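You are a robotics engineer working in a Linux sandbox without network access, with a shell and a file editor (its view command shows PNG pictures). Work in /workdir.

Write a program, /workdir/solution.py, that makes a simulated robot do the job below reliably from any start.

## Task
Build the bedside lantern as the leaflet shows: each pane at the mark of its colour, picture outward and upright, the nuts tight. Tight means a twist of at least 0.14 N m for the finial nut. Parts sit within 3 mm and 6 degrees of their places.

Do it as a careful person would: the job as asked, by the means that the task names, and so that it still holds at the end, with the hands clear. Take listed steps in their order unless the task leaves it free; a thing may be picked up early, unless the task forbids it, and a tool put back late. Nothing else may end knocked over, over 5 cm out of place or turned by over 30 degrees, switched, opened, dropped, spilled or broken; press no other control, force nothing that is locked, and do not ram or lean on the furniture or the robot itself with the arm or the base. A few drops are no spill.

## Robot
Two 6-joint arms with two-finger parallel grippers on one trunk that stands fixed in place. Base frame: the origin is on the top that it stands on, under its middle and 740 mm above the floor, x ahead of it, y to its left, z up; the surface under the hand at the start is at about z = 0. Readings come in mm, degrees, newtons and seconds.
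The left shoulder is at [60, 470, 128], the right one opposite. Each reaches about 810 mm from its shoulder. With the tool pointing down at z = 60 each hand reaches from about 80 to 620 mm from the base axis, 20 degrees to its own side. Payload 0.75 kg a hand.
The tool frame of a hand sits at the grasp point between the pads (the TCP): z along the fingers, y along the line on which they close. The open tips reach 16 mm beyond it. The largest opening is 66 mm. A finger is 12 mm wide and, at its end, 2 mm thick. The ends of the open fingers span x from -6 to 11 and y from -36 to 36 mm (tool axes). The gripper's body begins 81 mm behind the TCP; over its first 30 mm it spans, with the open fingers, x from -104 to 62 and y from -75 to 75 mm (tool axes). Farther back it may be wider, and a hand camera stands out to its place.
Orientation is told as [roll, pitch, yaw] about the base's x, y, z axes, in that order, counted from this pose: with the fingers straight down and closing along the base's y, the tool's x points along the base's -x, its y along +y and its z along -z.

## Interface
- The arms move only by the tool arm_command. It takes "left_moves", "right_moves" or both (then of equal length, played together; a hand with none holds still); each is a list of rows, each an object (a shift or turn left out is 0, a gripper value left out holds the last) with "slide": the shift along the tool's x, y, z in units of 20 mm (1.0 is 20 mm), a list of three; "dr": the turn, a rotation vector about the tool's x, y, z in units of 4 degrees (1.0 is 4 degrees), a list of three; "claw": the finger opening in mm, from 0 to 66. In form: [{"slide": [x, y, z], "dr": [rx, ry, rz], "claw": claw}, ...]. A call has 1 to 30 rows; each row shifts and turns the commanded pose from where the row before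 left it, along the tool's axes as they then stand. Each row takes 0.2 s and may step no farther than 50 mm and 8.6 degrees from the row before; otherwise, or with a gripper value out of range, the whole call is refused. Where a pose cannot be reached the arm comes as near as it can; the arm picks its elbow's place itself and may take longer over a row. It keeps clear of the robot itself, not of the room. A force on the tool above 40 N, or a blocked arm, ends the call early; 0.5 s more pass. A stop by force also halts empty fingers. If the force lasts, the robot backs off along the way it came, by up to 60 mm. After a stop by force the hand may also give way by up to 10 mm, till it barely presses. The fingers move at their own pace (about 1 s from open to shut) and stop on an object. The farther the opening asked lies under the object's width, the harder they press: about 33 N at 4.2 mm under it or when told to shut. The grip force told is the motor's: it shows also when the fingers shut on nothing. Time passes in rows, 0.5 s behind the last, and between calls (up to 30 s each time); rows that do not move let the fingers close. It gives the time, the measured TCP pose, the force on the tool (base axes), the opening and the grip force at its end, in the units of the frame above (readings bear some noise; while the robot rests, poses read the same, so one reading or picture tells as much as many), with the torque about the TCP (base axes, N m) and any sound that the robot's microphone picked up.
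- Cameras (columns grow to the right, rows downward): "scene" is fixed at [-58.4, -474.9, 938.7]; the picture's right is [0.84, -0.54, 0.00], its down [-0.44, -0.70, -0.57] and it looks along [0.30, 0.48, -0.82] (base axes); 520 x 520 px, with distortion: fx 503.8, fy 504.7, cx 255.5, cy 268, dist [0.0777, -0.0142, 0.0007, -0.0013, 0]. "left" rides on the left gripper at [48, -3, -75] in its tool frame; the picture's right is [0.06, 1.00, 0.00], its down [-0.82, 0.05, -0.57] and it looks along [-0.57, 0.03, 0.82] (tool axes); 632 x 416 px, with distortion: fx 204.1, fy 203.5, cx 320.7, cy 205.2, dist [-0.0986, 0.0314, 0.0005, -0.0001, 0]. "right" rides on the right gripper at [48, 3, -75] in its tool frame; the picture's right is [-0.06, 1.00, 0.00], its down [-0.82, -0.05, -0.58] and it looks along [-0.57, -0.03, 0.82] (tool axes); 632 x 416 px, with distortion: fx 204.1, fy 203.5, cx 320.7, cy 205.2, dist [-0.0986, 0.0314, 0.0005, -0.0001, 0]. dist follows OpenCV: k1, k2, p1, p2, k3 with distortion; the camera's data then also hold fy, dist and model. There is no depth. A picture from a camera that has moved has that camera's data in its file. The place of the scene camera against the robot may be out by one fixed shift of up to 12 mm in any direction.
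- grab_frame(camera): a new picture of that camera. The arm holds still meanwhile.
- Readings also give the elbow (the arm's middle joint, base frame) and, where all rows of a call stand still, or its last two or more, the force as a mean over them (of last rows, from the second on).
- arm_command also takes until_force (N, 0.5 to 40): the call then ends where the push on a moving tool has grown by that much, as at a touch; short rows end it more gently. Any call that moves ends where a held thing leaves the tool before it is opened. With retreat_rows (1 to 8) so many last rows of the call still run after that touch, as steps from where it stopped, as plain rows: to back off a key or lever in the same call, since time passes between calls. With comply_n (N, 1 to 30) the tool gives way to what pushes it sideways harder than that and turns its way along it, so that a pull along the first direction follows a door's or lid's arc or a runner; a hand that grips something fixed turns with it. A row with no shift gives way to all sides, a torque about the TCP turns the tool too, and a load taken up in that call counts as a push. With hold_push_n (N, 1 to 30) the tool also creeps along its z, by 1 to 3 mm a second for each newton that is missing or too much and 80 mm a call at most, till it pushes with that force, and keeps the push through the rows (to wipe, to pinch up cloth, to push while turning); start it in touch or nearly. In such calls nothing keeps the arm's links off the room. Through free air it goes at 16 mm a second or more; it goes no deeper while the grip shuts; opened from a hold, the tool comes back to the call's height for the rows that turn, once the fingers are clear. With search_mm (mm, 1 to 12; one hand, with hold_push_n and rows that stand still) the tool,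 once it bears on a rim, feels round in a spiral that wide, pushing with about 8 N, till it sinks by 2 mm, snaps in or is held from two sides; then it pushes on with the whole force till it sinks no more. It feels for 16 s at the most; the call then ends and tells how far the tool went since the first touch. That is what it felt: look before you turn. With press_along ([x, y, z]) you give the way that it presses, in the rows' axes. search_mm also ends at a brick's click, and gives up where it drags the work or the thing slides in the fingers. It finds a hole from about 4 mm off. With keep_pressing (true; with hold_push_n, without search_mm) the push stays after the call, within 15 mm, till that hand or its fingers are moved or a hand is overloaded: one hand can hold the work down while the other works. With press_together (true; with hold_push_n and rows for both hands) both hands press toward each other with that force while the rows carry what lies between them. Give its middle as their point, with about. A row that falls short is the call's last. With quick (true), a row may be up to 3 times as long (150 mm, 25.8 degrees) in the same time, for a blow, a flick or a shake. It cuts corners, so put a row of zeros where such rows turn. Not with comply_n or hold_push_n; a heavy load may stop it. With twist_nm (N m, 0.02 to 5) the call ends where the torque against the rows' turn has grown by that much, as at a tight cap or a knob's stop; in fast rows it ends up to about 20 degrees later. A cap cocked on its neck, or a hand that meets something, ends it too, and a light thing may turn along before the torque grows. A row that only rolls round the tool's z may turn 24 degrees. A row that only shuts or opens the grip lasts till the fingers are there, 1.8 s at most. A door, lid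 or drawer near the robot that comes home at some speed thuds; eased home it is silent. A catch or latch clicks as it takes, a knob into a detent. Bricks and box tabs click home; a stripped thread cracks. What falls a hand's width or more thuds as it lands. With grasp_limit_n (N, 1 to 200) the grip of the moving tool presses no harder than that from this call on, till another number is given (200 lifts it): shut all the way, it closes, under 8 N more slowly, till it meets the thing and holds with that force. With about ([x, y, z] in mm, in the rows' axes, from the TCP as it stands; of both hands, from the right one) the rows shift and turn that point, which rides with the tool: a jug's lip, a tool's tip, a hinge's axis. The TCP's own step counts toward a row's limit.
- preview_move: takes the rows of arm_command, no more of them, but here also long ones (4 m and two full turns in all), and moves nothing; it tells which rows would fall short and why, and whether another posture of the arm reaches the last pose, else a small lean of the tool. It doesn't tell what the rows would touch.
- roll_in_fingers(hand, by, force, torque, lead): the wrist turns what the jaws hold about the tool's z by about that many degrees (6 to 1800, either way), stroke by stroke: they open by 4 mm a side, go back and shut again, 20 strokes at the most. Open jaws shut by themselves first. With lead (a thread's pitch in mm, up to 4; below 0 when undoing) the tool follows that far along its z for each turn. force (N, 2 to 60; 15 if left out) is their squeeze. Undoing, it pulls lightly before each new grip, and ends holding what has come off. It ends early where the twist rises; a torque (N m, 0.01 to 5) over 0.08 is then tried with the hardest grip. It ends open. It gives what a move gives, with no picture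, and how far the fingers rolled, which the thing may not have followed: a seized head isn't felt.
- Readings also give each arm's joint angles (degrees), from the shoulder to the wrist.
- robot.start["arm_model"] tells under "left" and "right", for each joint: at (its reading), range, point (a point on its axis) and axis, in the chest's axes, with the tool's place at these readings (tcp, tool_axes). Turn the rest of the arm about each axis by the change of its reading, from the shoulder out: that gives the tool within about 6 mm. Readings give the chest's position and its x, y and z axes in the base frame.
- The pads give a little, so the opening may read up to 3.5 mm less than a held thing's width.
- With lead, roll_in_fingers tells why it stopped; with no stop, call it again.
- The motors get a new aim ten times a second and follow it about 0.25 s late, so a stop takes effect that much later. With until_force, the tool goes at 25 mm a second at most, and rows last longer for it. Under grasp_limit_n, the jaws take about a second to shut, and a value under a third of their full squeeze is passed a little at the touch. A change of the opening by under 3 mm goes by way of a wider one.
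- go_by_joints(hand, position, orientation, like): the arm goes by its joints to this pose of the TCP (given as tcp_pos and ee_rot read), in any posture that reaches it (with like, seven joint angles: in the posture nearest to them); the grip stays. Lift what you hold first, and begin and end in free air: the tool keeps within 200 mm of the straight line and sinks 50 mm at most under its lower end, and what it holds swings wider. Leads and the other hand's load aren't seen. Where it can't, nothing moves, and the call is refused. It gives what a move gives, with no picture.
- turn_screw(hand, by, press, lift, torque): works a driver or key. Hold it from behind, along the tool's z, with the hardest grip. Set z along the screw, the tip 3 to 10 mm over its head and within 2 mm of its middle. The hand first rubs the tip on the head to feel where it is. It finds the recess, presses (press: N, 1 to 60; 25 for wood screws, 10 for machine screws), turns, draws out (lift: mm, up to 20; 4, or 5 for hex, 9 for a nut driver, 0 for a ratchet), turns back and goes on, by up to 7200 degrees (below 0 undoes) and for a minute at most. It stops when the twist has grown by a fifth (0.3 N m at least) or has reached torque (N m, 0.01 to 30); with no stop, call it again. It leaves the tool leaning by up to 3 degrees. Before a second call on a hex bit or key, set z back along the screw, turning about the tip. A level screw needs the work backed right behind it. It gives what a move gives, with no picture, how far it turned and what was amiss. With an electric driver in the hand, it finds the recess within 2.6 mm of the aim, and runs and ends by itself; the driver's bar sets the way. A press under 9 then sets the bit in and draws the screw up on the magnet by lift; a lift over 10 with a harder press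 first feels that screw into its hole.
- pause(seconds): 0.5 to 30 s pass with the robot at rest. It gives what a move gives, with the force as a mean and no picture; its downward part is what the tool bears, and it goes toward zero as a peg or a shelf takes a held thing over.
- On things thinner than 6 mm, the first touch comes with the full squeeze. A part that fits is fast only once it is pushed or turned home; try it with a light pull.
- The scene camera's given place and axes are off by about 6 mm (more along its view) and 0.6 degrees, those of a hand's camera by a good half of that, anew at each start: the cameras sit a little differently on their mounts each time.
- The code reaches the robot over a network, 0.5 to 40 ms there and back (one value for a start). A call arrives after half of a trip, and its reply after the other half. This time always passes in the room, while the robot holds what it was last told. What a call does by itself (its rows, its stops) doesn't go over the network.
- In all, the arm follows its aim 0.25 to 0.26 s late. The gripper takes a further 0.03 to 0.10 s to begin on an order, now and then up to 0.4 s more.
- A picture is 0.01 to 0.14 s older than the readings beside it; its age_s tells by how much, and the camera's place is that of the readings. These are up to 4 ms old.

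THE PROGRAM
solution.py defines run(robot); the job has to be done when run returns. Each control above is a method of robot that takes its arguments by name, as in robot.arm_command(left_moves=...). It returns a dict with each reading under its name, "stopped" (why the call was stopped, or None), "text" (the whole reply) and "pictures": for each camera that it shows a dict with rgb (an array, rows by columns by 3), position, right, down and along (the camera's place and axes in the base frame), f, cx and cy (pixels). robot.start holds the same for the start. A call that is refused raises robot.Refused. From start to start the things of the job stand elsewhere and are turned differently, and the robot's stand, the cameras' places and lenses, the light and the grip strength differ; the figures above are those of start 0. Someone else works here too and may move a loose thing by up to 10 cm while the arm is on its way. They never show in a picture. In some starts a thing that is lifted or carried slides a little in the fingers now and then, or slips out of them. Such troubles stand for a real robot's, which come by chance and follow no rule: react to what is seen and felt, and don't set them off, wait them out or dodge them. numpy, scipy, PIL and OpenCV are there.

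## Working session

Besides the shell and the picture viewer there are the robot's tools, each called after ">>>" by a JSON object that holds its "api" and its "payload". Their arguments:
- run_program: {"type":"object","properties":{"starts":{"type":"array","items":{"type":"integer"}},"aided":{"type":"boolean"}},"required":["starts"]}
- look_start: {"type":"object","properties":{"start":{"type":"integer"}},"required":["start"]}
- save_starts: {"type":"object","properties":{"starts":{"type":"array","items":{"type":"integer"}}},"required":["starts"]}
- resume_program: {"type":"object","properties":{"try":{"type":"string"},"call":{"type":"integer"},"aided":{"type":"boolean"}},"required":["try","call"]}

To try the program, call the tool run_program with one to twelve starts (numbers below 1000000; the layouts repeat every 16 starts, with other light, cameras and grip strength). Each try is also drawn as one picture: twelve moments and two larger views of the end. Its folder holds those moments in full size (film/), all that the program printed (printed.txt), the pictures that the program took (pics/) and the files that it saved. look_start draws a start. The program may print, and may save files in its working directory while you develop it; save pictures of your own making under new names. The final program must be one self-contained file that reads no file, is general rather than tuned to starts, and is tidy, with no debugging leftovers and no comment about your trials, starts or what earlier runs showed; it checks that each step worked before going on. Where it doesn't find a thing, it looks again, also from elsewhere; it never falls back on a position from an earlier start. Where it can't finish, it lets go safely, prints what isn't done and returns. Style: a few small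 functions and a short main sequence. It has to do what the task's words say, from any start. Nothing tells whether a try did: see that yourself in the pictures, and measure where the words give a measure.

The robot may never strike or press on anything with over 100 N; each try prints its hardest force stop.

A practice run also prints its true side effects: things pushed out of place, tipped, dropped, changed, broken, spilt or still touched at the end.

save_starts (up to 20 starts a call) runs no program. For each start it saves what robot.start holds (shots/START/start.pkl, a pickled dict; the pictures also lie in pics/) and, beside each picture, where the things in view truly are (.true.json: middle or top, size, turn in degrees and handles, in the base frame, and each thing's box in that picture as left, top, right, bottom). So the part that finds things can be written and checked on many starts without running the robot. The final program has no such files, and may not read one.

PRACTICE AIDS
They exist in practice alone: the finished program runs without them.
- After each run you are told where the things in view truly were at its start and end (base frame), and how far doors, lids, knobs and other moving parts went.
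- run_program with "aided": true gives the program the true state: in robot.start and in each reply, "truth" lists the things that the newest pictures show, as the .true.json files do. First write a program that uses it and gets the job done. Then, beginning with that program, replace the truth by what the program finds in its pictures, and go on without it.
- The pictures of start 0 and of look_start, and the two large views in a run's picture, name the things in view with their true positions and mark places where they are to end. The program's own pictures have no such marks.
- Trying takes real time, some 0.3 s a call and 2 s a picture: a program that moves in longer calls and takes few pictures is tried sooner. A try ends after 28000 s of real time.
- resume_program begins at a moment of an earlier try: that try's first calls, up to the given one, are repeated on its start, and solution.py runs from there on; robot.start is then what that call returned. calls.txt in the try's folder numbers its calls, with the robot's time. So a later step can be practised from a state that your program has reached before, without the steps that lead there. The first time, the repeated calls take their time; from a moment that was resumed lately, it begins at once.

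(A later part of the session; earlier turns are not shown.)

View /tmp/a.png

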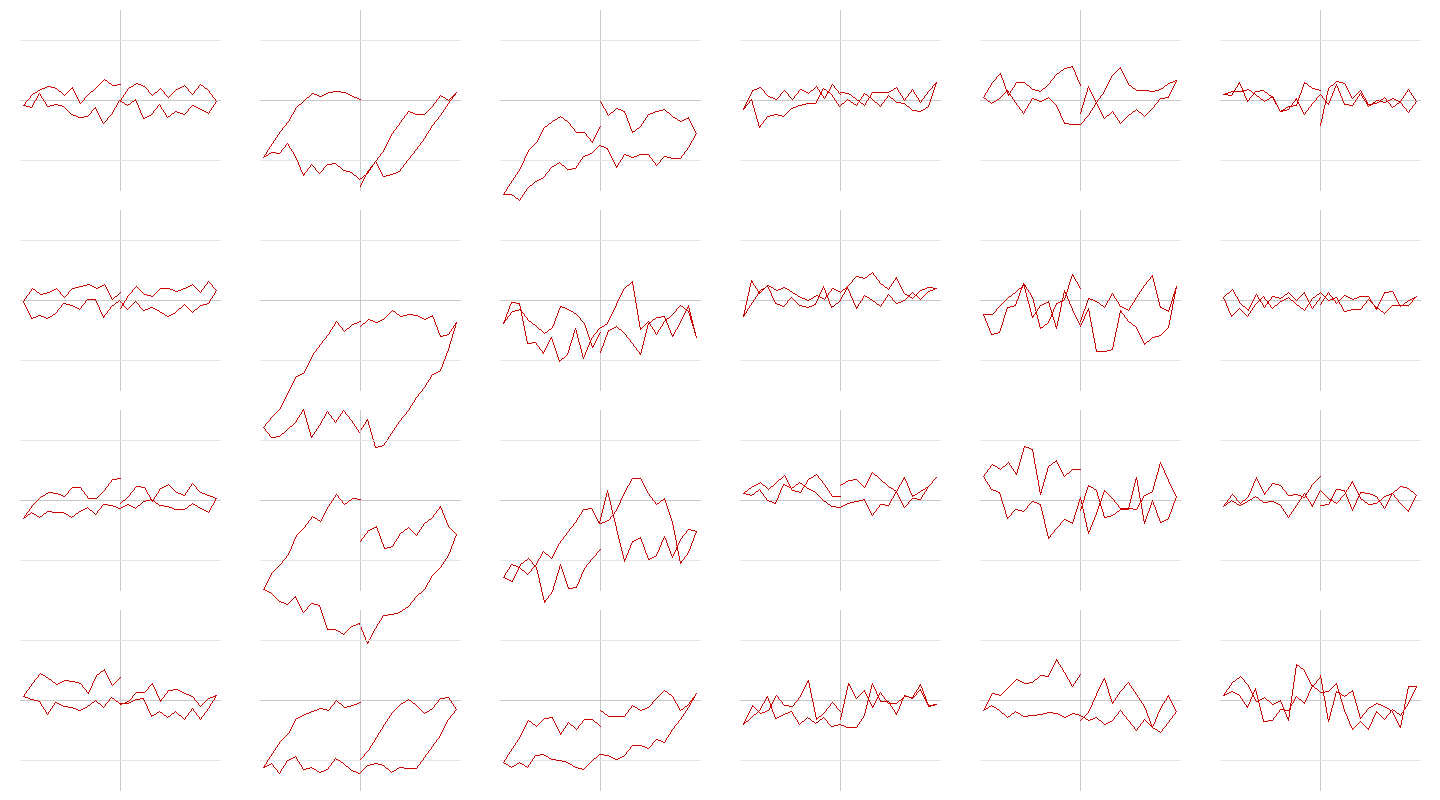

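```bash
cd /workdir; ls; cat kin.py; cat dev.py
```

```text
__pycache__
dev.py
kin.py
pics
runs
shots
solution.py
start0
tools
vis0.py
vis1.py
import numpy as np
from scipy.spatial.transform import Rotation as Rot
R0=np.diag([-1.,1,-1])
SIDE={'left':1,'right':-1}
def Rof(rpy): return Rot.from_euler('xyz',rpy,degrees=True).as_matrix()@R0
def rpyof(R): return Rot.from_matrix(R@R0).as_euler('xyz',degrees=True)
def rot(ax,a):
    v=np.zeros(3); v['xyz'.index(ax)]=a
    return Rot.from_rotvec(v,degrees=True).as_matrix()
def pose(R,p):
    T=np.eye(4);T[:3,:3]=R;T[:3,3]=p;return T
UP,FO,HA,OFF=305.94,300.0,199.7,11.31
def fk(h,q):
    m=-SIDE[h]
    R=rot('z',m*q[0]); p=np.array([60,470.*SIDE[h],128])
    p=p+R@rot('y',q[1]+OFF)@[0,0,UP]
    R=R@rot('y',q[1]+q[2]); p=p+R@[0,0,FO]
    R=R@rot('z',m*q[3])@rot('y',q[4])@rot('z',m*q[5])
    return pose(R,p+R@[0,0,HA])
def ik(h,T):
    m=-SIDE[h]
    w=T[:3,3]-HA*T[:3,2]-[60,470.*SIDE[h],128]
    a=np.degrees(np.arctan2(w[1],w[0])); r=np.hypot(w[0],w[1]); d=np.linalg.norm(w)
    e=np.degrees(np.arccos(np.clip((d*d-UP**2-FO**2)/(2*UP*FO),-1,1)))
    s=np.degrees(np.arctan2(r,w[2])-np.arctan2(FO*np.sin(np.radians(e)),UP+FO*np.cos(np.radians(e))))
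    W=(rot('z',a)@rot('y',s+e)).T@T[:3,:3]
    u,v,x=Rot.from_matrix(W).as_euler('ZYZ',degrees=True)
    return np.array([m*a,s-OFF,e+OFF,m*u,v,m*x]),d
import numpy as np, time, pickle
from kin import *
class Dev:
    def __init__(s,robot):
        s.r=robot; s.last=robot.start; s.cmd={h:s.read(h) for h in SIDE}; s.shots=[]; s.log=[]
    def read(s,h): return pose(Rof(s.last[h+'_ee_rot']),s.last[h+'_tcp_pos'])
    def go(s,h,T,claw=None,step=30,quiet=False,**kw):
        A=s.cmd[h]; rv=Rot.from_matrix(A[:3,:3].T@T[:3,:3]).as_rotvec(degrees=True); d=T[:3,3]-A[:3,3]
        n=int(max(1,np.ceil(np.linalg.norm(d)/step),np.ceil(np.linalg.norm(rv)/7)))
        rows=[];R=A[:3,:3]
        for i in range(n):
            r=dict(slide=[float(v) for v in R.T@d/n/20],dr=[float(v) for v in rv/n/4])
            if claw is not None:r['claw']=claw
            rows.append(r);R=R@Rot.from_rotvec(rv/n,degrees=True).as_matrix()
        for k in range(0,n,30):
            s.last=r=s.r.arm_command(**{h+'_moves':rows[k:k+30]},**kw)
        s.cmd[h]=T.copy(); M=s.read(h)
        if not quiet:
            print('GO',h,T[:3,3].round(1),'err',(M[:3,3]-T[:3,3]).round(1),Rot.from_matrix(M[:3,:3]@T[:3,:3].T).as_rotvec(degrees=True).round(1),'F',r[h+'_contact_force'],'q',r[h+'_joint angles'],'d',round(ik(h,T)[1]),r['stopped'],r['clock'], [l for l in r['text'].split('\n') if 'reach' in l])
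        return r
    def jgo(s,h,T,claw=None,**kw):
        q0=ik(h,s.cmd[h])[0]; q1=ik(h,T)[0]; n=1
        while True:
            Ts=[s.cmd[h]]+[fk(h,q0+(q1-q0)*k/n) for k in range(1,n+1)]
            ds=[np.linalg.inv(a)@b for a,b in zip(Ts,Ts[1:])]
            rv=[Rot.from_matrix(d[:3,:3]).as_rotvec(degrees=True) for d in ds]
            if max(np.linalg.norm(d[:3,3]) for d in ds)<45 and max(np.linalg.norm(r) for r in rv)<8.4: break
            n+=1
        rows=[dict(slide=[float(v) for v in d[:3,3]/20],dr=[float(v) for v in r/4]) for d,r in zip(ds,rv)]
        if claw is not None: rows[0]['claw']=claw
        for k in range(0,n,30): s.last=r=s.r.arm_command(**{h+'_moves':rows[k:k+30]},**kw)
        s.cmd[h]=T.copy(); qm=ik(h,s.read(h))[0]
        s.log.append(dict(h=h,q0=q0,q1=q1,qm=qm,F=r[h+'_contact_force'],M=r[h+'_moment'],qr=r[h+'_joint angles'],text=r['text'],stopped=r['stopped']))
        return r
    def snap(s,c,tag=''):
        r=s.r.grab_frame(camera=c); p=r['pictures'][c]
        s.shots.append(dict(cam=c,tag=tag,pic=p,last={k:v for k,v in s.last.items() if k not in('pictures','text','truth')},truth=r.get('truth')))
        return p
    def save(s): pickle.dump(s.shots,open('shots.pkl','wb')); pickle.dump(s.log,open('log.pkl','wb'))
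def aim(h,cam,target,up=None):
    """tool pose that puts the camera at cam, looking at target"""
    cam=np.array(cam,float); z=np.array(target,float)-cam; z/=np.linalg.norm(z)
    if up is None: up=np.r_[z[:2],0]+[0,0,0.5]
    d=np.array(up,float); d=d-z*(d@z); d/=np.linalg.norm(d); x=np.cross(d,z)
    sg=SIDE[h]
    C=np.array([[0.06*sg,1,0],[-0.82,0.05*sg,-0.57],[-0.57,0.03*sg,0.82]]).T
    u,_,vt=np.linalg.svd(C);C=u@vt
    R=np.c_[x,d,z]@C.T
    return pose(R,cam-R@[48,-3*sg,-75])
```

```bash
cd /workdir; cat vis0.py; cat vis1.py; cat /tmp/fing2.py; cat /tmp/cal1.py
```

```text
import numpy as np, cv2
from kin import *
inv=np.linalg.inv
def twist(x): return pose(Rot.from_rotvec(x[3:],degrees=True).as_matrix(),x[:3])
def untwist(T): return np.r_[T[:3,3],Rot.from_matrix(T[:3,:3]).as_rotvec(degrees=True)]
def app(T,P): return np.asarray(P,float)@T[:3,:3].T+T[:3,3]
def unit(v): return v/(np.linalg.norm(v,axis=-1,keepdims=True)+1e-12)
def mount0(h):
    s=SIDE[h]; C=np.array([[0.061*s,0.998,0.0],[-0.818,0.05*s,-0.573],[-0.572,0.035*s,0.819]]).T
    u,_,vt=np.linalg.svd(C); return pose(u@vt,[48,-2.9*s,-74.6])
class Lens:
    def __init__(s,p):
        s.f=np.array([p['f'],p['fy']]); s.c=np.array([p['cx'],p['cy']]); s.k=np.array(p['dist'],float)
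    def pixel(s,P):
        z=np.maximum(P[...,2],1e-3); x=np.clip(P[...,0]/z,-3,3); y=np.clip(P[...,1]/z,-3,3); r=x*x+y*y; k=s.k
        g=1+k[0]*r+k[1]*r*r
        return np.stack([x*g+2*k[2]*x*y+k[3]*(r+2*x*x),y*g+k[2]*(r+2*y*y)+2*k[3]*x*y],-1)*s.f+s.c
    def ray(s,uv):
        K=np.array([[s.f[0],0,s.c[0]],[0,s.f[1],s.c[1]],[0,0,1]])
        p=cv2.undistortPointsIter(np.asarray(uv,float).reshape(-1,1,2),K,s.k,None,None,(3,20,1e-6))[:,0]
        return np.c_[p,np.ones(len(p))]
def seg(a,b,step=4):
    a,b=np.array(a,float),np.array(b,float); n=max(1,int(np.linalg.norm(b-a)/step))
    t=(np.arange(n)+.5)/n
    return np.c_[a+t[:,None]*(b-a),np.tile(unit(b-a),(n,1))]
def rect(x0,y0,x1,y1,z,step=4):
    c=[(x0,y0,z),(x1,y0,z),(x1,y1,z),(x0,y1,z)]
    return np.vstack([seg(c[i],c[(i+1)%4],step) for i in range(4)])
def box_edges(lo,hi,bottom=True,step=4):
    e=[rect(lo[0],lo[1],hi[0],hi[1],z,step) for z in ([hi[2],lo[2]] if bottom else [hi[2]])]
    return np.vstack(e+[seg((x,y,lo[2]),(x,y,hi[2]),step) for x in (lo[0],hi[0]) for y in (lo[1],hi[1])])
def blocked(P,eye,boxes):
    d=eye-P; d=np.where(abs(d)<1e-9,1e-9,d); out=np.zeros(len(P),bool)
    for lo,hi in boxes:
        a=(np.add(lo,.15)-P)/d; b=(np.subtract(hi,.15)-P)/d
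        t0=np.minimum(a,b).max(1); t1=np.maximum(a,b).min(1)
        out|=(t0<t1)&(t1>0)&(t0<1)
    return out
def profile(img,uv,n,R):
    t=np.arange(-R-1,R+1.01,0.5,dtype=np.float32); tg=np.c_[-n[:,1],n[:,0]]
    pr=0
    for o in (-1,0,1):
        q=(uv[:,None]+o*tg[:,None]+t[None,:,None]*n[:,None]).astype(np.float32)
        pr=pr+cv2.remap(img,q[...,0],q[...,1],cv2.INTER_CUBIC,borderMode=cv2.BORDER_REPLICATE)/3
    g=np.linalg.norm(pr[:,2:]-pr[:,:-2],axis=-1)
    return t[1:-1],g
def peaks(t,g,sig):
    c=g[:,1:-1]; pk=(c>=g[:,:-2])&(c>g[:,2:])
    sc=np.where(pk,np.sqrt(c)*np.exp(-t[1:-1]**2/(2*sig**2)),0); k=sc.argmax(1); i=np.arange(len(g))
    a,b,cc=g[i,k],g[i,k+1],g[i,k+2]
    off=t[k+1]+0.25*(a-cc)/np.minimum(a-2*b+cc,-1e-6)
    return off,np.where(sc[i,k]>0,b,0)
def prep(rgb):
    return cv2.GaussianBlur(np.log(rgb.astype(np.float32)+40),(0,0),0.6)
from vis0 import *
FINGER=np.array([[8.8,.25,16.5],[-1.15,-.12,15.5],[15.2,17.5,-19],[-18.5,4.74,-31]])
class Shape:
    def __init__(s,edges,boxes=(),lathes=()):
        s.edges=np.vstack(edges) if len(edges) else np.zeros((0,6)); s.boxes=list(boxes); s.lathes=list(lathes)
    def samples(s,eye):
        out=[s.edges]
        for cx,cy,prof in s.lathes:
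            e=eye-[cx,cy,0]; az=np.arctan2(e[1],e[0]); d=np.hypot(e[0],e[1])
            for (r0,z0),(r1,z1) in zip(prof,prof[1:]):
                c=(r0+(r1-r0)/(z1-z0)*(e[2]-z0))/d
                if abs(c)<1:
                    for a in (az+np.arccos(c),az-np.arccos(c)):
                        u=np.array([np.cos(a),np.sin(a)]); out.append(seg([*(r0*u+[cx,cy]),z0],[*(r1*u+[cx,cy]),z1],3))
        return np.vstack(out)
def ring(cx,cy,z,r,n):
    a=(np.arange(n)+.5)*2*np.pi/n
    return np.c_[cx+r*np.cos(a),cy+r*np.sin(a),np.full(n,z),-np.sin(a),np.cos(a),np.zeros(n)]
class Body:
    def __init__(s,shape,local,slack=None,parent=None):
        s.shape,s.local,s.slack,s.parent=shape,local.copy(),slack,parent
    @property
    def world(s): return s.local if s.parent is None else s.parent.world@s.local
    def chain(s): return [s]+(s.parent.chain() if s.parent else [])
class View(Body):
    def __init__(s,pic,local,slack=None,parent=None,gap=66,mount=None):
        super().__init__(None,local,slack,parent); s.rgb=pic['rgb']; s.img=prep(s.rgb); s.lens=Lens(pic)
        H,W=s.rgb.shape[:2]; m=np.zeros((H,W),np.uint8); m[4:-4,4:-4]=1
        if mount is not None:
            for sd in (1,-1):
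                A,B,C,D=s.lens.pixel(app(inv(mount),FINGER*[1,sd,1]+[0,sd*gap/2,0])); e=W if sd>0 else 0
                K=C+[0,-14]
                poly=np.int32([B,A,C,K,[e,K[1]-8],[e,H],[D[0]+sd*25,H],D]); cv2.fillPoly(m,[poly],0); cv2.polylines(m,[poly],True,0,7)
        s.free=m>0
    def pixel(s,P): return s.lens.pixel(app(inv(s.world),P))
def visible(v,b,bodies):
    W=b.world; eye=v.world[:3,3]; E=b.shape.samples(app(inv(W),eye)); P=app(W,E[:,:3]); Pc=app(inv(v.world),P)
    uv=v.lens.pixel(Pc).round().astype(int); H,Wd=v.free.shape
    ok=(Pc[:,2]>15)&(uv[:,0]>=0)&(uv[:,0]<Wd)&(uv[:,1]>=0)&(uv[:,1]<H); ok[ok]=v.free[uv[ok,1],uv[ok,0]]
    for o in bodies:
        if ok.any() and o.shape.boxes:
            I=inv(o.world); ok[ok]=~blocked(app(I,P[ok]),app(I,eye),o.shape.boxes)
    return E[ok]
def image_of(v,b,E):
    T=inv(v.world)@b.world; uv=v.lens.pixel(app(T,E[:,:3])); d=v.lens.pixel(app(T,E[:,:3]+.1*E[:,3:]))-uv
    return uv,unit(d)[:,::-1]*[-1,1],np.linalg.norm(d,axis=1)*10
def fit(views,bodies,reaches=(6,3,2),only=None):
    free=list({id(n):n for b in [*views,*bodies] for n in b.chain() if n.slack is not None}.values())
    col={id(n):slice(6*i,6*i+6) for i,n in enumerate(free)}; start=[n.local.copy() for n in free]
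    prior=np.concatenate([1/np.maximum(np.array(n.slack,float),1e-3)**2 for n in free])
    for R in reaches:
        M=[]
        for v in views:
            for b in (only or bodies):
                E=visible(v,b,bodies)
                if not len(E): continue
                uv,n,scale=image_of(v,b,E); off,st=peaks(*profile(v.img,uv,n,R),R)
                M.append((v,b,E,uv+n*off[:,None],n,np.clip(st/.12-.3,0,1)*np.clip(scale*4/2.,0,1)))
        for it in range(5):
            H=np.diag(prior); g=prior*np.concatenate([untwist(inv(a)@n.local) for a,n in zip(start,free)]); out=[]
            for v,b,E,tg,n,w in M:
                P=app(b.world,E[:,:3]); C=v.world; Pc=app(inv(C),P); uv=v.lens.pixel(Pc); r=((uv-tg)*n).sum(1)
                G=np.stack([((v.lens.pixel(Pc+.01*e)-uv)*n).sum(1)*100 for e in np.eye(3)],1)@C[:3,:3].T
                J=np.zeros((len(r),len(prior)))
                for sign,chain in ((1,b.chain()),(-1,v.chain())):
                    for k in chain:
                        if k.slack is not None:
                            W=k.world; J[:,col[id(k)]]+=sign*np.c_[G@W[:3,:3],np.cross(P-W[:3,3],G)@W[:3,:3]*np.pi/180]
                c=max(.4,R*.6*.7**it); ww=w/(1+(r/c)**2)**2/.6**2
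                H+=J.T@(J*ww[:,None]); g+=J.T@(ww*r); out.append((v,b,E,r,w))
            x=-np.linalg.solve(H,g)
            for n in free: n.local=n.local@twist(x[col[id(n)]])
    return out,H,col
def shift_search(v,bodies,R=30):
    """turn the camera so that the model's edges lie best on the picture's"""
    S=[image_of(v,b,visible(v,b,bodies)) for b in bodies]; uv=np.vstack([s[0] for s in S]); n=np.vstack([s[1] for s in S])
    k=np.random.default_rng(0).permutation(len(uv))[:350]; uv,n=uv[k],n[k]
    sm=cv2.GaussianBlur(v.img,(0,0),1.5); gx,gy=cv2.Sobel(sm,-1,1,0)/8,cv2.Sobel(sm,-1,0,1)/8
    m=np.linalg.norm(gx,axis=-1)**2+np.linalg.norm(gy,axis=-1)**2; a=(gx*gx-gy*gy).sum(-1); b=(2*gx*gy).sum(-1); a/=m+.002; b/=m+.002
    a*=v.free;b*=v.free
    rays=v.lens.ray(uv); g=np.arange(-R,R+.1,.5); best=(-1e9,None); c2,s2=n[:,0]**2-n[:,1]**2,2*n[:,0]*n[:,1]
    for rz in np.arange(-R,R+.1,1.5):
        rv=np.array([[x,y,rz] for x in g for y in g]); Rm=Rot.from_rotvec(rv,degrees=True).as_matrix()
        q=v.lens.pixel(rays@Rm).round().astype(int); u=np.clip(q[...,0],0,631); w=np.clip(q[...,1],0,415)
        sc=(a[w,u]*c2+b[w,u]*s2).sum(1); j=sc.argmax()
        if sc[j]>best[0]: best=(sc[j],rv[j])
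    v.local=v.local@twist(np.r_[0,0,0,best[1]]); return best[0]/len(uv)
def draw(v,bodies,sc=2,res=None):
    im=cv2.resize((255*(v.rgb/255.)**.7).astype(np.uint8)[...,::-1],None,fx=sc,fy=sc,interpolation=cv2.INTER_CUBIC)
    for b in bodies:
        E=visible(v,b,bodies)
        if len(E):
            for u in image_of(v,b,E)[0]: cv2.circle(im,tuple(np.int32(((u+.5)*sc-.5)*16)),12,(0,255,0),-1,cv2.LINE_AA,4)
    return im
Q=[(1,1),(-1,1),(-1,-1),(1,-1)]
def turned(E,k):
    R=rot('z',90*k); return np.c_[E[:,:3]@R.T,E[:,3:]@R.T]
def four(E): return np.vstack([turned(E,k) for k in range(4)])
BASE=Shape([box_edges((-80,-80,0),(80,80,22),False),four(rect(64.9,-25.4,74.9,25.4,22,3)),four(ring(55,55,154,2.1,4))],[((-80,-80,0),(80,80,22))]+[((55*a-1.4,55*b-1.4,22),(55*a+1.4,55*b+1.4,154)) for a,b in Q],[(55*a,55*b,[(2.1,30),(2.1,153)]) for a,b in Q])
POST=Shape([four(np.vstack([seg((11,-11,z),(11,-2,z),2.5) for z in(120,)]+[seg((11,2,z),(11,11,z),2.5) for z in(120,)]+[seg((11,11,0),(11,11,120),5)])),ring(0,0,120,2.7,10)],[((-11,-11,0),(11,11,120))])
PANE=Shape([box_edges((-1.5,-48,0),(1.5,48,115),False)],[((-1.5,-48,0),(1.5,48,115))])
FRAME=Shape([box_edges((-75,-75,0),(75,75,8),False),rect(-34,-34,34,34,8),four(ring(55,55,8,2.8,8))],[((-75,-75,0),(75,-34,8)),((-75,34,0),(75,75,8)),((-75,-35,0),(-34,35,8)),((34,-35,0),(75,35,8))])
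BOARD=Shape([rect(-169,-389.4,169,389.4,6.6,8)])
exec(open('/tmp/fing.py').read().split('# init from tips')[0])
import itertools
# manual init from start 0 left
obs=[(66.1,1,0,(243.5,149.5)),(66.1,1,1,(246.5,168)),(20,1,0,(295,152)),(20,1,1,(295,171)),(20,-1,0,(338.5,154)),(20,-1,1,(336.5,173)),(66.1,1,2,(130,171)),(66.1,1,3,(192,299)),(20,1,3,(263,299)),(20,-1,3,(366,299)),(20,-1,2,(389,172))]
def r0(x):
    g=x[3:].reshape(4,3); T=inv(mount0('left')@twist(np.r_[x[:3],0,0,0])); o=[]
    for gap,s,k,uv in obs:
        p=lambda j:L.pixel(app(T,g[j]*[1,-s,1]+[0,-s*gap/2,0]))
        if k<2: o+=list(p(k)-uv)
        else: d=unit(p(k)-p(k-2)); e=np.array(uv)-p(k-2); o.append(d[0]*e[1]-d[1]*e[0])
    return np.r_[o,(x[3:]-g0)*.02,(x[5]-16)*5,(x[8]-16)*5,(x[3]+x[6])*5]
g0=np.array([6,0,16, -6,0,16, 14,26,-18, -12,2,-30.])
x=least_squares(r0,np.r_[0,0,0,g0]);print(x.x.round(1),x.fun.std());g=x.x[3:]
def signed(im,uv,n,R):
    t=np.arange(-R-1,R+1.01,0.5,dtype=np.float32); q=(uv[:,None]+t[None,:,None]*n[:,None]).astype(np.float32)
    pr=cv2.remap(im,q[...,0],q[...,1],cv2.INTER_CUBIC,borderMode=cv2.BORDER_REPLICATE).mean(-1)
    return t[1:-1],abs(pr[:,2:]-pr[:,:-2])
X=[]
for i,h,ims in data:
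    im,gap=ims[0]; v=cv2.GaussianBlur(im.mean(-1),(0,0),2.); gx,gy=cv2.Sobel(v,-1,1,0),cv2.Sobel(v,-1,0,1)
    E=pts(g,gap); grid=np.array(list(itertools.product(np.arange(-9,9.1,.75),np.arange(-9,9.1,.75),np.arange(-15,15.1,1.5))))
    P=app(inv(mount0(h)),E[:,:3]); uv=L.pixel(P[None]-grid[:,None]).round().astype(int); n=proj(g,np.zeros(6),h,gap)[1]
    u=np.clip(uv[...,0],0,631);w=np.clip(uv[...,1],0,415)
    sg=np.r_[np.ones(14),-np.ones(14),-np.ones(3)];sg=np.r_[-sg,sg]
    sc=(gx[w,u]*n[:,0]+gy[w,u]*n[:,1])*sg
    if i==0 and h=='left': print(sc[abs(sc).sum(1).argmax()].round(1))
    sc=np.sqrt(abs(sc)).sum(1); X.append(np.r_[grid[sc.argmax()],0,0,0])
X=np.array(X)
for R in (5,3,2,2):
    M=[]
    for k,(i,h,ims) in enumerate(data):
        for im,gap in ims:
            uv,n=proj(g,X[k],h,gap); off,st=peaks(*profile(np.exp(im)/60,uv,n,R),R)
            M.append((k,h,gap,uv+n*off[:,None],n,(st>.1)*1.))
    def res(x):
        gg=x[:12];XX=x[12:].reshape(-1,6)
        return np.concatenate([((proj(gg,XX[k],h,gap)[0]-t)*n).sum(1)*w/.4 for k,h,gap,t,n,w in M]+[(XX/[3.5,3.5,3.5,.35,.35,.35]).ravel(),[(gg[8]+18)*5,(gg[11]+30)*5]])
    Sp=lil_matrix((len(M)*62+192+2,12+192));Sp[:,:12]=1
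    for j,m in enumerate(M): Sp[j*62:j*62+62,12+m[0]*6:18+m[0]*6]=1
    for j in range(192): Sp[len(M)*62+j,12+j]=1
    from scipy.optimize._numdiff import approx_derivative
    x=np.r_[g,X.ravel()]
    for it in range(4):
        r=res(x);J=approx_derivative(res,x,sparsity=Sp,abs_step=1e-3,method='2-point').toarray();w=1/(1+r**2/2);w[len(M)*62:]=1
        x-=np.linalg.solve(J.T@(J*w[:,None]),J.T@(w*r))
    g=x[:12];X=x[12:].reshape(-1,6);print(g.round(2).reshape(4,3).tolist(),np.median(abs(r[:len(M)*62]))*.4)
print(X.round(1)[:12]);print(X.std(0),X.mean(0))
print((r[:len(M)*62].reshape(-1,62)*.4).clip(-1,1).mean(0).round(2))
print([round(float((abs(r[j*62:j*62+62])<2).mean()),2) for j in range(len(M))])
pickle.dump({(d[0],d[1]):x for d,x in zip(data,X)},open('/tmp/mounts.pkl','wb'))
import sys;sys.path.insert(0,'/workdir')
from vis1 import *
import pickle,json,time
mounts=pickle.load(open('/tmp/mounts.pkl','rb'))
def world(i):
    T={}
    for c in ['scene','left','right']:
        for x in json.load(open(f'shots/{i}/pics/000_{c}.true.json'))['things']: T[(x['name'],tuple(x['centre']))]=x
    B=[]
    for x in T.values():
        n=x['name'];c=np.array(x['centre']);R=rot('z',x['yaw']+90);foot=[c[0],c[1],x['foot_top_z'][0]]
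        if n=='lantern base': B.append(Body(BASE,pose(R,foot),[.4,.4,.01,.01,.01,.3]))
        if n=='corner post': B.append(Body(POST,pose(R,foot)))
        if n=='top frame': B.append(Body(FRAME,pose(R,foot)));B.append(Body(BOARD,pose(R,c*[1,1,0]+[-65,205,0])))
        if n=='lantern pane': B.append(Body(PANE,pose(rot('y',-x['tilt']),foot+np.array([2*(x['tilt']>0),0,0])),[1,.1,.01,.01,1,.1]))
    return B
if __name__=='__main__':
  out={}
  for i in map(int,sys.argv[1:]):
    S=pickle.load(open(f'runs/006_start{i}/shots.pkl','rb')); ims=[]
    for s in S:
        if s['tag']!='cal': continue
        B=world(i);h=s['cam']; Tr=pose(Rof(s['last'][h+'_ee_rot']),s['last'][h+'_tcp_pos']); m=pose(np.eye(3),[0,0,-1])@mount0(h)@twist(mounts[i,h])
        v=View(s['pic'],Tr@m,[10,10,10,3,3,3],mount=m); sc=shift_search(v,B,6); o,H,col=fit([v],B,(8,5,3,2,2))
        Tt=v.world@inv(m); r=np.concatenate([x[3] for x in o]); w=np.concatenate([x[4] for x in o]); q=ik(h,Tr)[0]
        cov=inv(H)[col[id(v)],col[id(v)]]
        out.setdefault((i,h),[]).append(dict(Tr=Tr,Tt=Tt,cov=cov,m=m,good=((abs(r)<.7)*(w>.3)).mean(),n=len(r),s=s['last']))
        if i==-1: print(h,q.round(0),round(sc,2),len(r),((abs(r)<.7)*(w>.3)).mean().round(2),(Tt[:3,3]-Tr[:3,3]).round(1),(ik(h,Tt)[0]-q).round(1))
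        ims.append(draw(v,B,1.25))
    cv2.imwrite(f'/tmp/c{i}.png',np.vstack([np.hstack([ims[2],ims[5]]),np.hstack([ims[30],ims[33]])]))
    pickle.dump({k:v for k,v in out.items() if k[0]==i},open(f'/tmp/cal{i}.pkl','wb'))
```

View /workdir/start0/pics/000_scene.png

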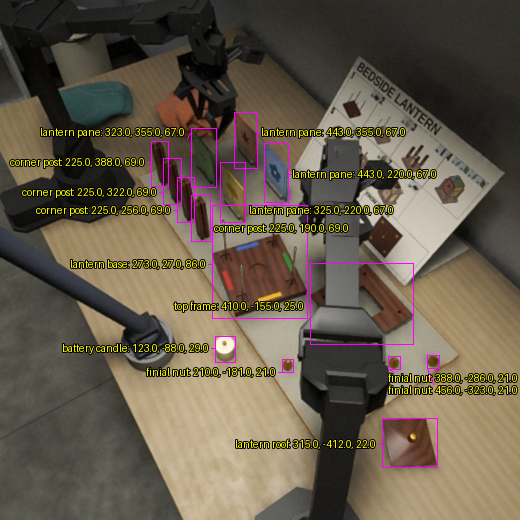

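```bash
cd /workdir; cat > tools/layouts.py <<'E'
import json,numpy as np
def things(i):
    T={}
    for c in ['scene','left','right']:
        for x in json.load(open(f'/workdir/shots/{i}/pics/000_{c}.true.json'))['things']: T[(x['name'],tuple(x['centre']))]=x
    return list(T.values())
if __name__=='__main__':
  for i in range(16):
    T=things(i); f=lambda n:[x for x in T if n in x['name']]
    s=lambda x:f"({x['centre'][0]:.0f},{x['centre'][1]:.0f},{x['foot_top_z'][0]:.0f}|{x.get('yaw')},{x.get('tilt')})"
    print(i,'frame',*map(s,f('frame')),'base',*map(s,f('base')),'candle',*map(s,f('candle')),'roof',*map(s,f('roof')),'nuts',*map(s,f('nut')))
  print(json.dumps(things(0)[0])); print(json.load(open('/workdir/shots/0/pics/000_scene.true.json')).keys())
E
python3 tools/layouts.py; ls runs; ls runs/004_start0 runs/004_start0/pics | head -50
```

```text
0 frame (410,-155,21|-90.0,0) base (273,27,9|-102.0,0) candle (123,-88,0|-31.0,0) roof (315,-412,0|-30.0,0) nuts (210,-181,9|118.0,0) (241,-264,9|110.0,0) (388,-286,9|-164.0,0) (456,-323,9|27.0,0)
1 frame (410,-5,21|-90.0,0) base (325,200,9|-90.0,0) candle (315,-246,0|33.0,0) roof (103,168,0|-52.0,0) nuts (301,30,9|74.0,0) (353,-135,9|90.0,0) (408,-117,9|10.0,0) (542,-50,-9|-76.0,116)
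2 frame (410,-155,21|-90.0,0) base (261,15,9|-180.0,0) candle (130,-212,-3|-87.0,90) roof (399,-357,-2|-93.0,11) nuts (229,-255,9|-77.0,0) (297,-249,9|-168.0,0) (411,-285,9|90.0,0) (469,-285,9|90.0,0)
3 frame (410,-205,21|-90.0,0) base (325,0,9|-90.0,0) candle (89,22,0|42.0,0) roof (526,-431,0|-60.0,0) nuts (301,-251,9|-34.0,0) (329,-373,9|90.0,0) (411,-335,9|90.0,0) (535,-275,0|-44.0,0)
4 frame (410,-205,21|-90.0,0) base (325,0,9|-90.0,0) candle (133,72,-7|-95.0,90) roof (147,-217,-1|-177.0,9) nuts (203,-369,9|-92.0,0) (325,-311,9|-91.0,0) (391,-382,9|-77.0,0) (499,-415,-9|-44.0,116)
5 frame (360,-155,21|-90.0,0) base (275,50,9|-90.0,0) candle (407,43,9|131.0,0) roof (137,-148,9|48.0,0) nuts (240,-331,9|-67.0,0) (261,-212,9|178.0,0) (426,-276,9|-156.0,0) (489,-186,0|91.0,0)
6 frame (410,-205,21|-90.0,0) base (264,8,9|165.0,0) candle (454,53,9|-115.0,0) roof (214,-297,9|95.0,0) nuts (327,-368,9|-174.0,0) (399,-341,9|96.0,0) (469,-378,9|-145.0,0) (537,-277,0|-114.0,0)
7 frame (310,-205,21|-90.0,0) base (244,-11,9|-78.0,0) candle (305,-451,0|-153.0,0) roof (18,-128,0|-159.0,0) nuts (149,-351,9|11.0,0) (254,-372,9|-67.0,0) (311,-335,9|90.0,0) (506,-262,0|16.0,0)
8 frame (410,-155,21|-90.0,0) base (352,33,9|101.0,0) candle (204,-30,9|102.0,0) roof (221,-413,0|-89.0,0) nuts (241,-288,9|-135.0,0) (314,-293,9|140.0,0) (413,-316,9|48.0,0) (491,-327,9|33.0,0)
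9 frame (410,-205,21|-90.0,0) base (325,0,9|-90.0,0) candle (291,-123,9|-58.0,0) roof (415,-466,0|-2.0,0) nuts (230,-331,9|-36.0,0) (396,-319,9|-4.0,0) (464,-335,9|-175.0,0) (525,-388,0|-100.0,0)
10 frame (410,-205,21|-90.0,0) base (381,-13,9|72.0,0) candle (154,-48,-2|116.0,17) roof (205,-317,9|150.0,0) nuts (335,-331,9|67.0,0) (379,-380,9|-180.0,0) (482,-336,9|45.0,0) (498,-384,9|-85.0,0)
11 frame (410,-205,21|-90.0,0) base (325,0,9|-90.0,0) candle (464,73,9|148.0,0) roof (115,-74,0|-7.0,0) nuts (250,-321,9|-82.0,0) (323,-374,9|23.0,0) (364,-346,9|179.0,0) (450,-364,9|-139.0,0)
12 frame (310,-205,21|-90.0,0) base (225,0,9|-90.0,0) candle roof (512,-374,0|154.0,0) nuts (192,-375,9|10.0,0) (259,-314,9|-45.0,0) (353,-340,9|169.0,0) (437,-286,0|-140.0,0)
13 frame (410,-205,21|-90.0,0) base (173,-7,1|69.0,4) candle (411,-52,9|-98.0,0) roof (271,-422,-1|-94.0,8) nuts (295,-288,9|106.0,0) (379,-365,9|-84.0,0) (542,-278,-9|-36.0,116) (596,-282,0|84.0,0)
14 frame (410,-205,21|-90.0,0) base (202,0,9|152.0,0) candle (483,54,9|-8.0,0) roof (182,-294,9|101.0,0) nuts (273,-303,9|-149.0,0) (375,-370,9|171.0,0) (424,-327,9|110.0,0) (460,-384,9|-178.0,0)
15 frame (410,-205,21|-90.0,0) base (194,8,3|-65.0,2) candle (364,-2,9|96.0,0) roof (420,-429,-1|159.0,7) nuts (273,-352,9|178.0,0) (312,-389,9|-42.0,0) (384,-317,9|110.0,0) (500,-375,9|159.0,0)
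{"name": "lantern base", "centre": [273.0, 27.0, 86.0], "size": [160.0, 160.0, 154.0], "yaw": -102.0, "tilt": 0, "foot_top_z": [9.0, 163.0], "box": [345, -171, 705, 130]}
dict_keys(['time_s', 'things'])
002_start1
003_start0
004_start0
005_start1
005_start2
006_start0
006_start12
006_start3
006_start5
006_start6
006_start9
007_start3
008_start3
009_start3
010_start3
runs/004_start0:
calls.txt
film
film.png
pics
printed.txt
shots.pkl
solution.py

runs/004_start0/pics:
000_left.json
000_left.png
000_right.json
000_right.png
000_scene.json
000_scene.png
061_left.json
061_left.png
064_left.json
064_left.png
066_left.json
066_left.png
068_left.json
068_left.png
070_left.json
070_left.png
073_left.json
073_left.png
075_left.json
075_left.png
078_left.json
078_left.png
080_left.json
080_left.png
082_left.json
082_left.png
085_left.json
085_left.png
```

```bash
cd /workdir; cat tools/m.py; python3 tools/m.py /tmp/a.png 3 0.8 $(ls runs/005_start1/pics/*.png | grep -v 000_ | head -12)
```

```text
import sys,cv2,numpy as np
# montage: m.py out cols scale [rot] files...
out,cols,sc=sys.argv[1],int(sys.argv[2]),float(sys.argv[3]); fs=sys.argv[4:]
rot=False
if fs[0]=='rot': rot=True;fs=fs[1:]
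ims=[]
for f in fs:
    im=cv2.imread(f)
    if rot: im=im[::-1,::-1].copy()
    im=cv2.resize(im,None,fx=sc,fy=sc,interpolation=cv2.INTER_CUBIC if sc>1 else cv2.INTER_AREA)
    cv2.putText(im,f.split('/')[-1][:-4],(3,14),0,0.45,(0,255,255),1)
    ims.append(im)
h=max(i.shape[0] for i in ims);w=max(i.shape[1] for i in ims)
ims=[cv2.copyMakeBorder(i,0,h-i.shape[0],0,w-i.shape[1],0) for i in ims]
while len(ims)%cols: ims.append(np.zeros_like(ims[0]))
cv2.imwrite(out,np.vstack([np.hstack(ims[i:i+cols]) for i in range(0,len(ims),cols)]))
```

View /tmp/a.png

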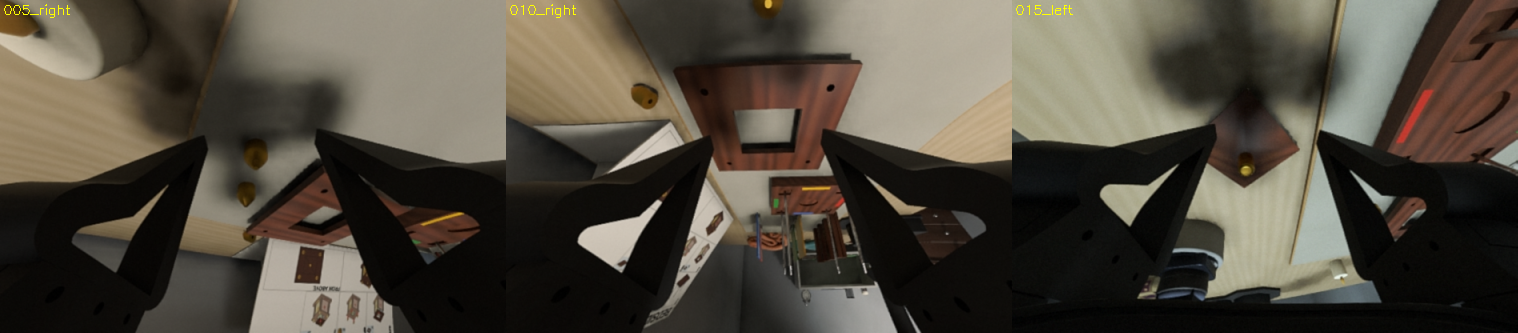

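```bash
cd /workdir; ls runs/004_start0/pics/*.png runs/005_start2/pics/*.png | tr '\n' ' '; python3 tools/m.py /tmp/a.png 3 0.8 rot $(ls runs/004_start0/pics/*.png | grep -v 000_ | head -12)
```

```text
runs/004_start0/pics/000_left.png runs/004_start0/pics/000_right.png runs/004_start0/pics/000_scene.png runs/004_start0/pics/061_left.png runs/004_start0/pics/064_left.png runs/004_start0/pics/066_left.png runs/004_start0/pics/068_left.png runs/004_start0/pics/070_left.png runs/004_start0/pics/073_left.png runs/004_start0/pics/075_left.png runs/004_start0/pics/078_left.png runs/004_start0/pics/080_left.png runs/004_start0/pics/082_left.png runs/004_start0/pics/085_left.png runs/005_start2/pics/000_left.png runs/005_start2/pics/000_right.png runs/005_start2/pics/000_scene.png runs/005_start2/pics/006_right.png runs/005_start2/pics/008_right.png runs/005_start2/pics/013_right.png runs/005_start2/pics/015_right.png runs/005_start2/pics/021_right.png runs/005_start2/pics/024_right.png runs/005_start2/pics/026_right.png runs/005_start2/pics/031_right.png runs/005_start2/pics/034_right.png runs/005_start2/pics/037_right.png runs/005_start2/pics/041_right.png 
```

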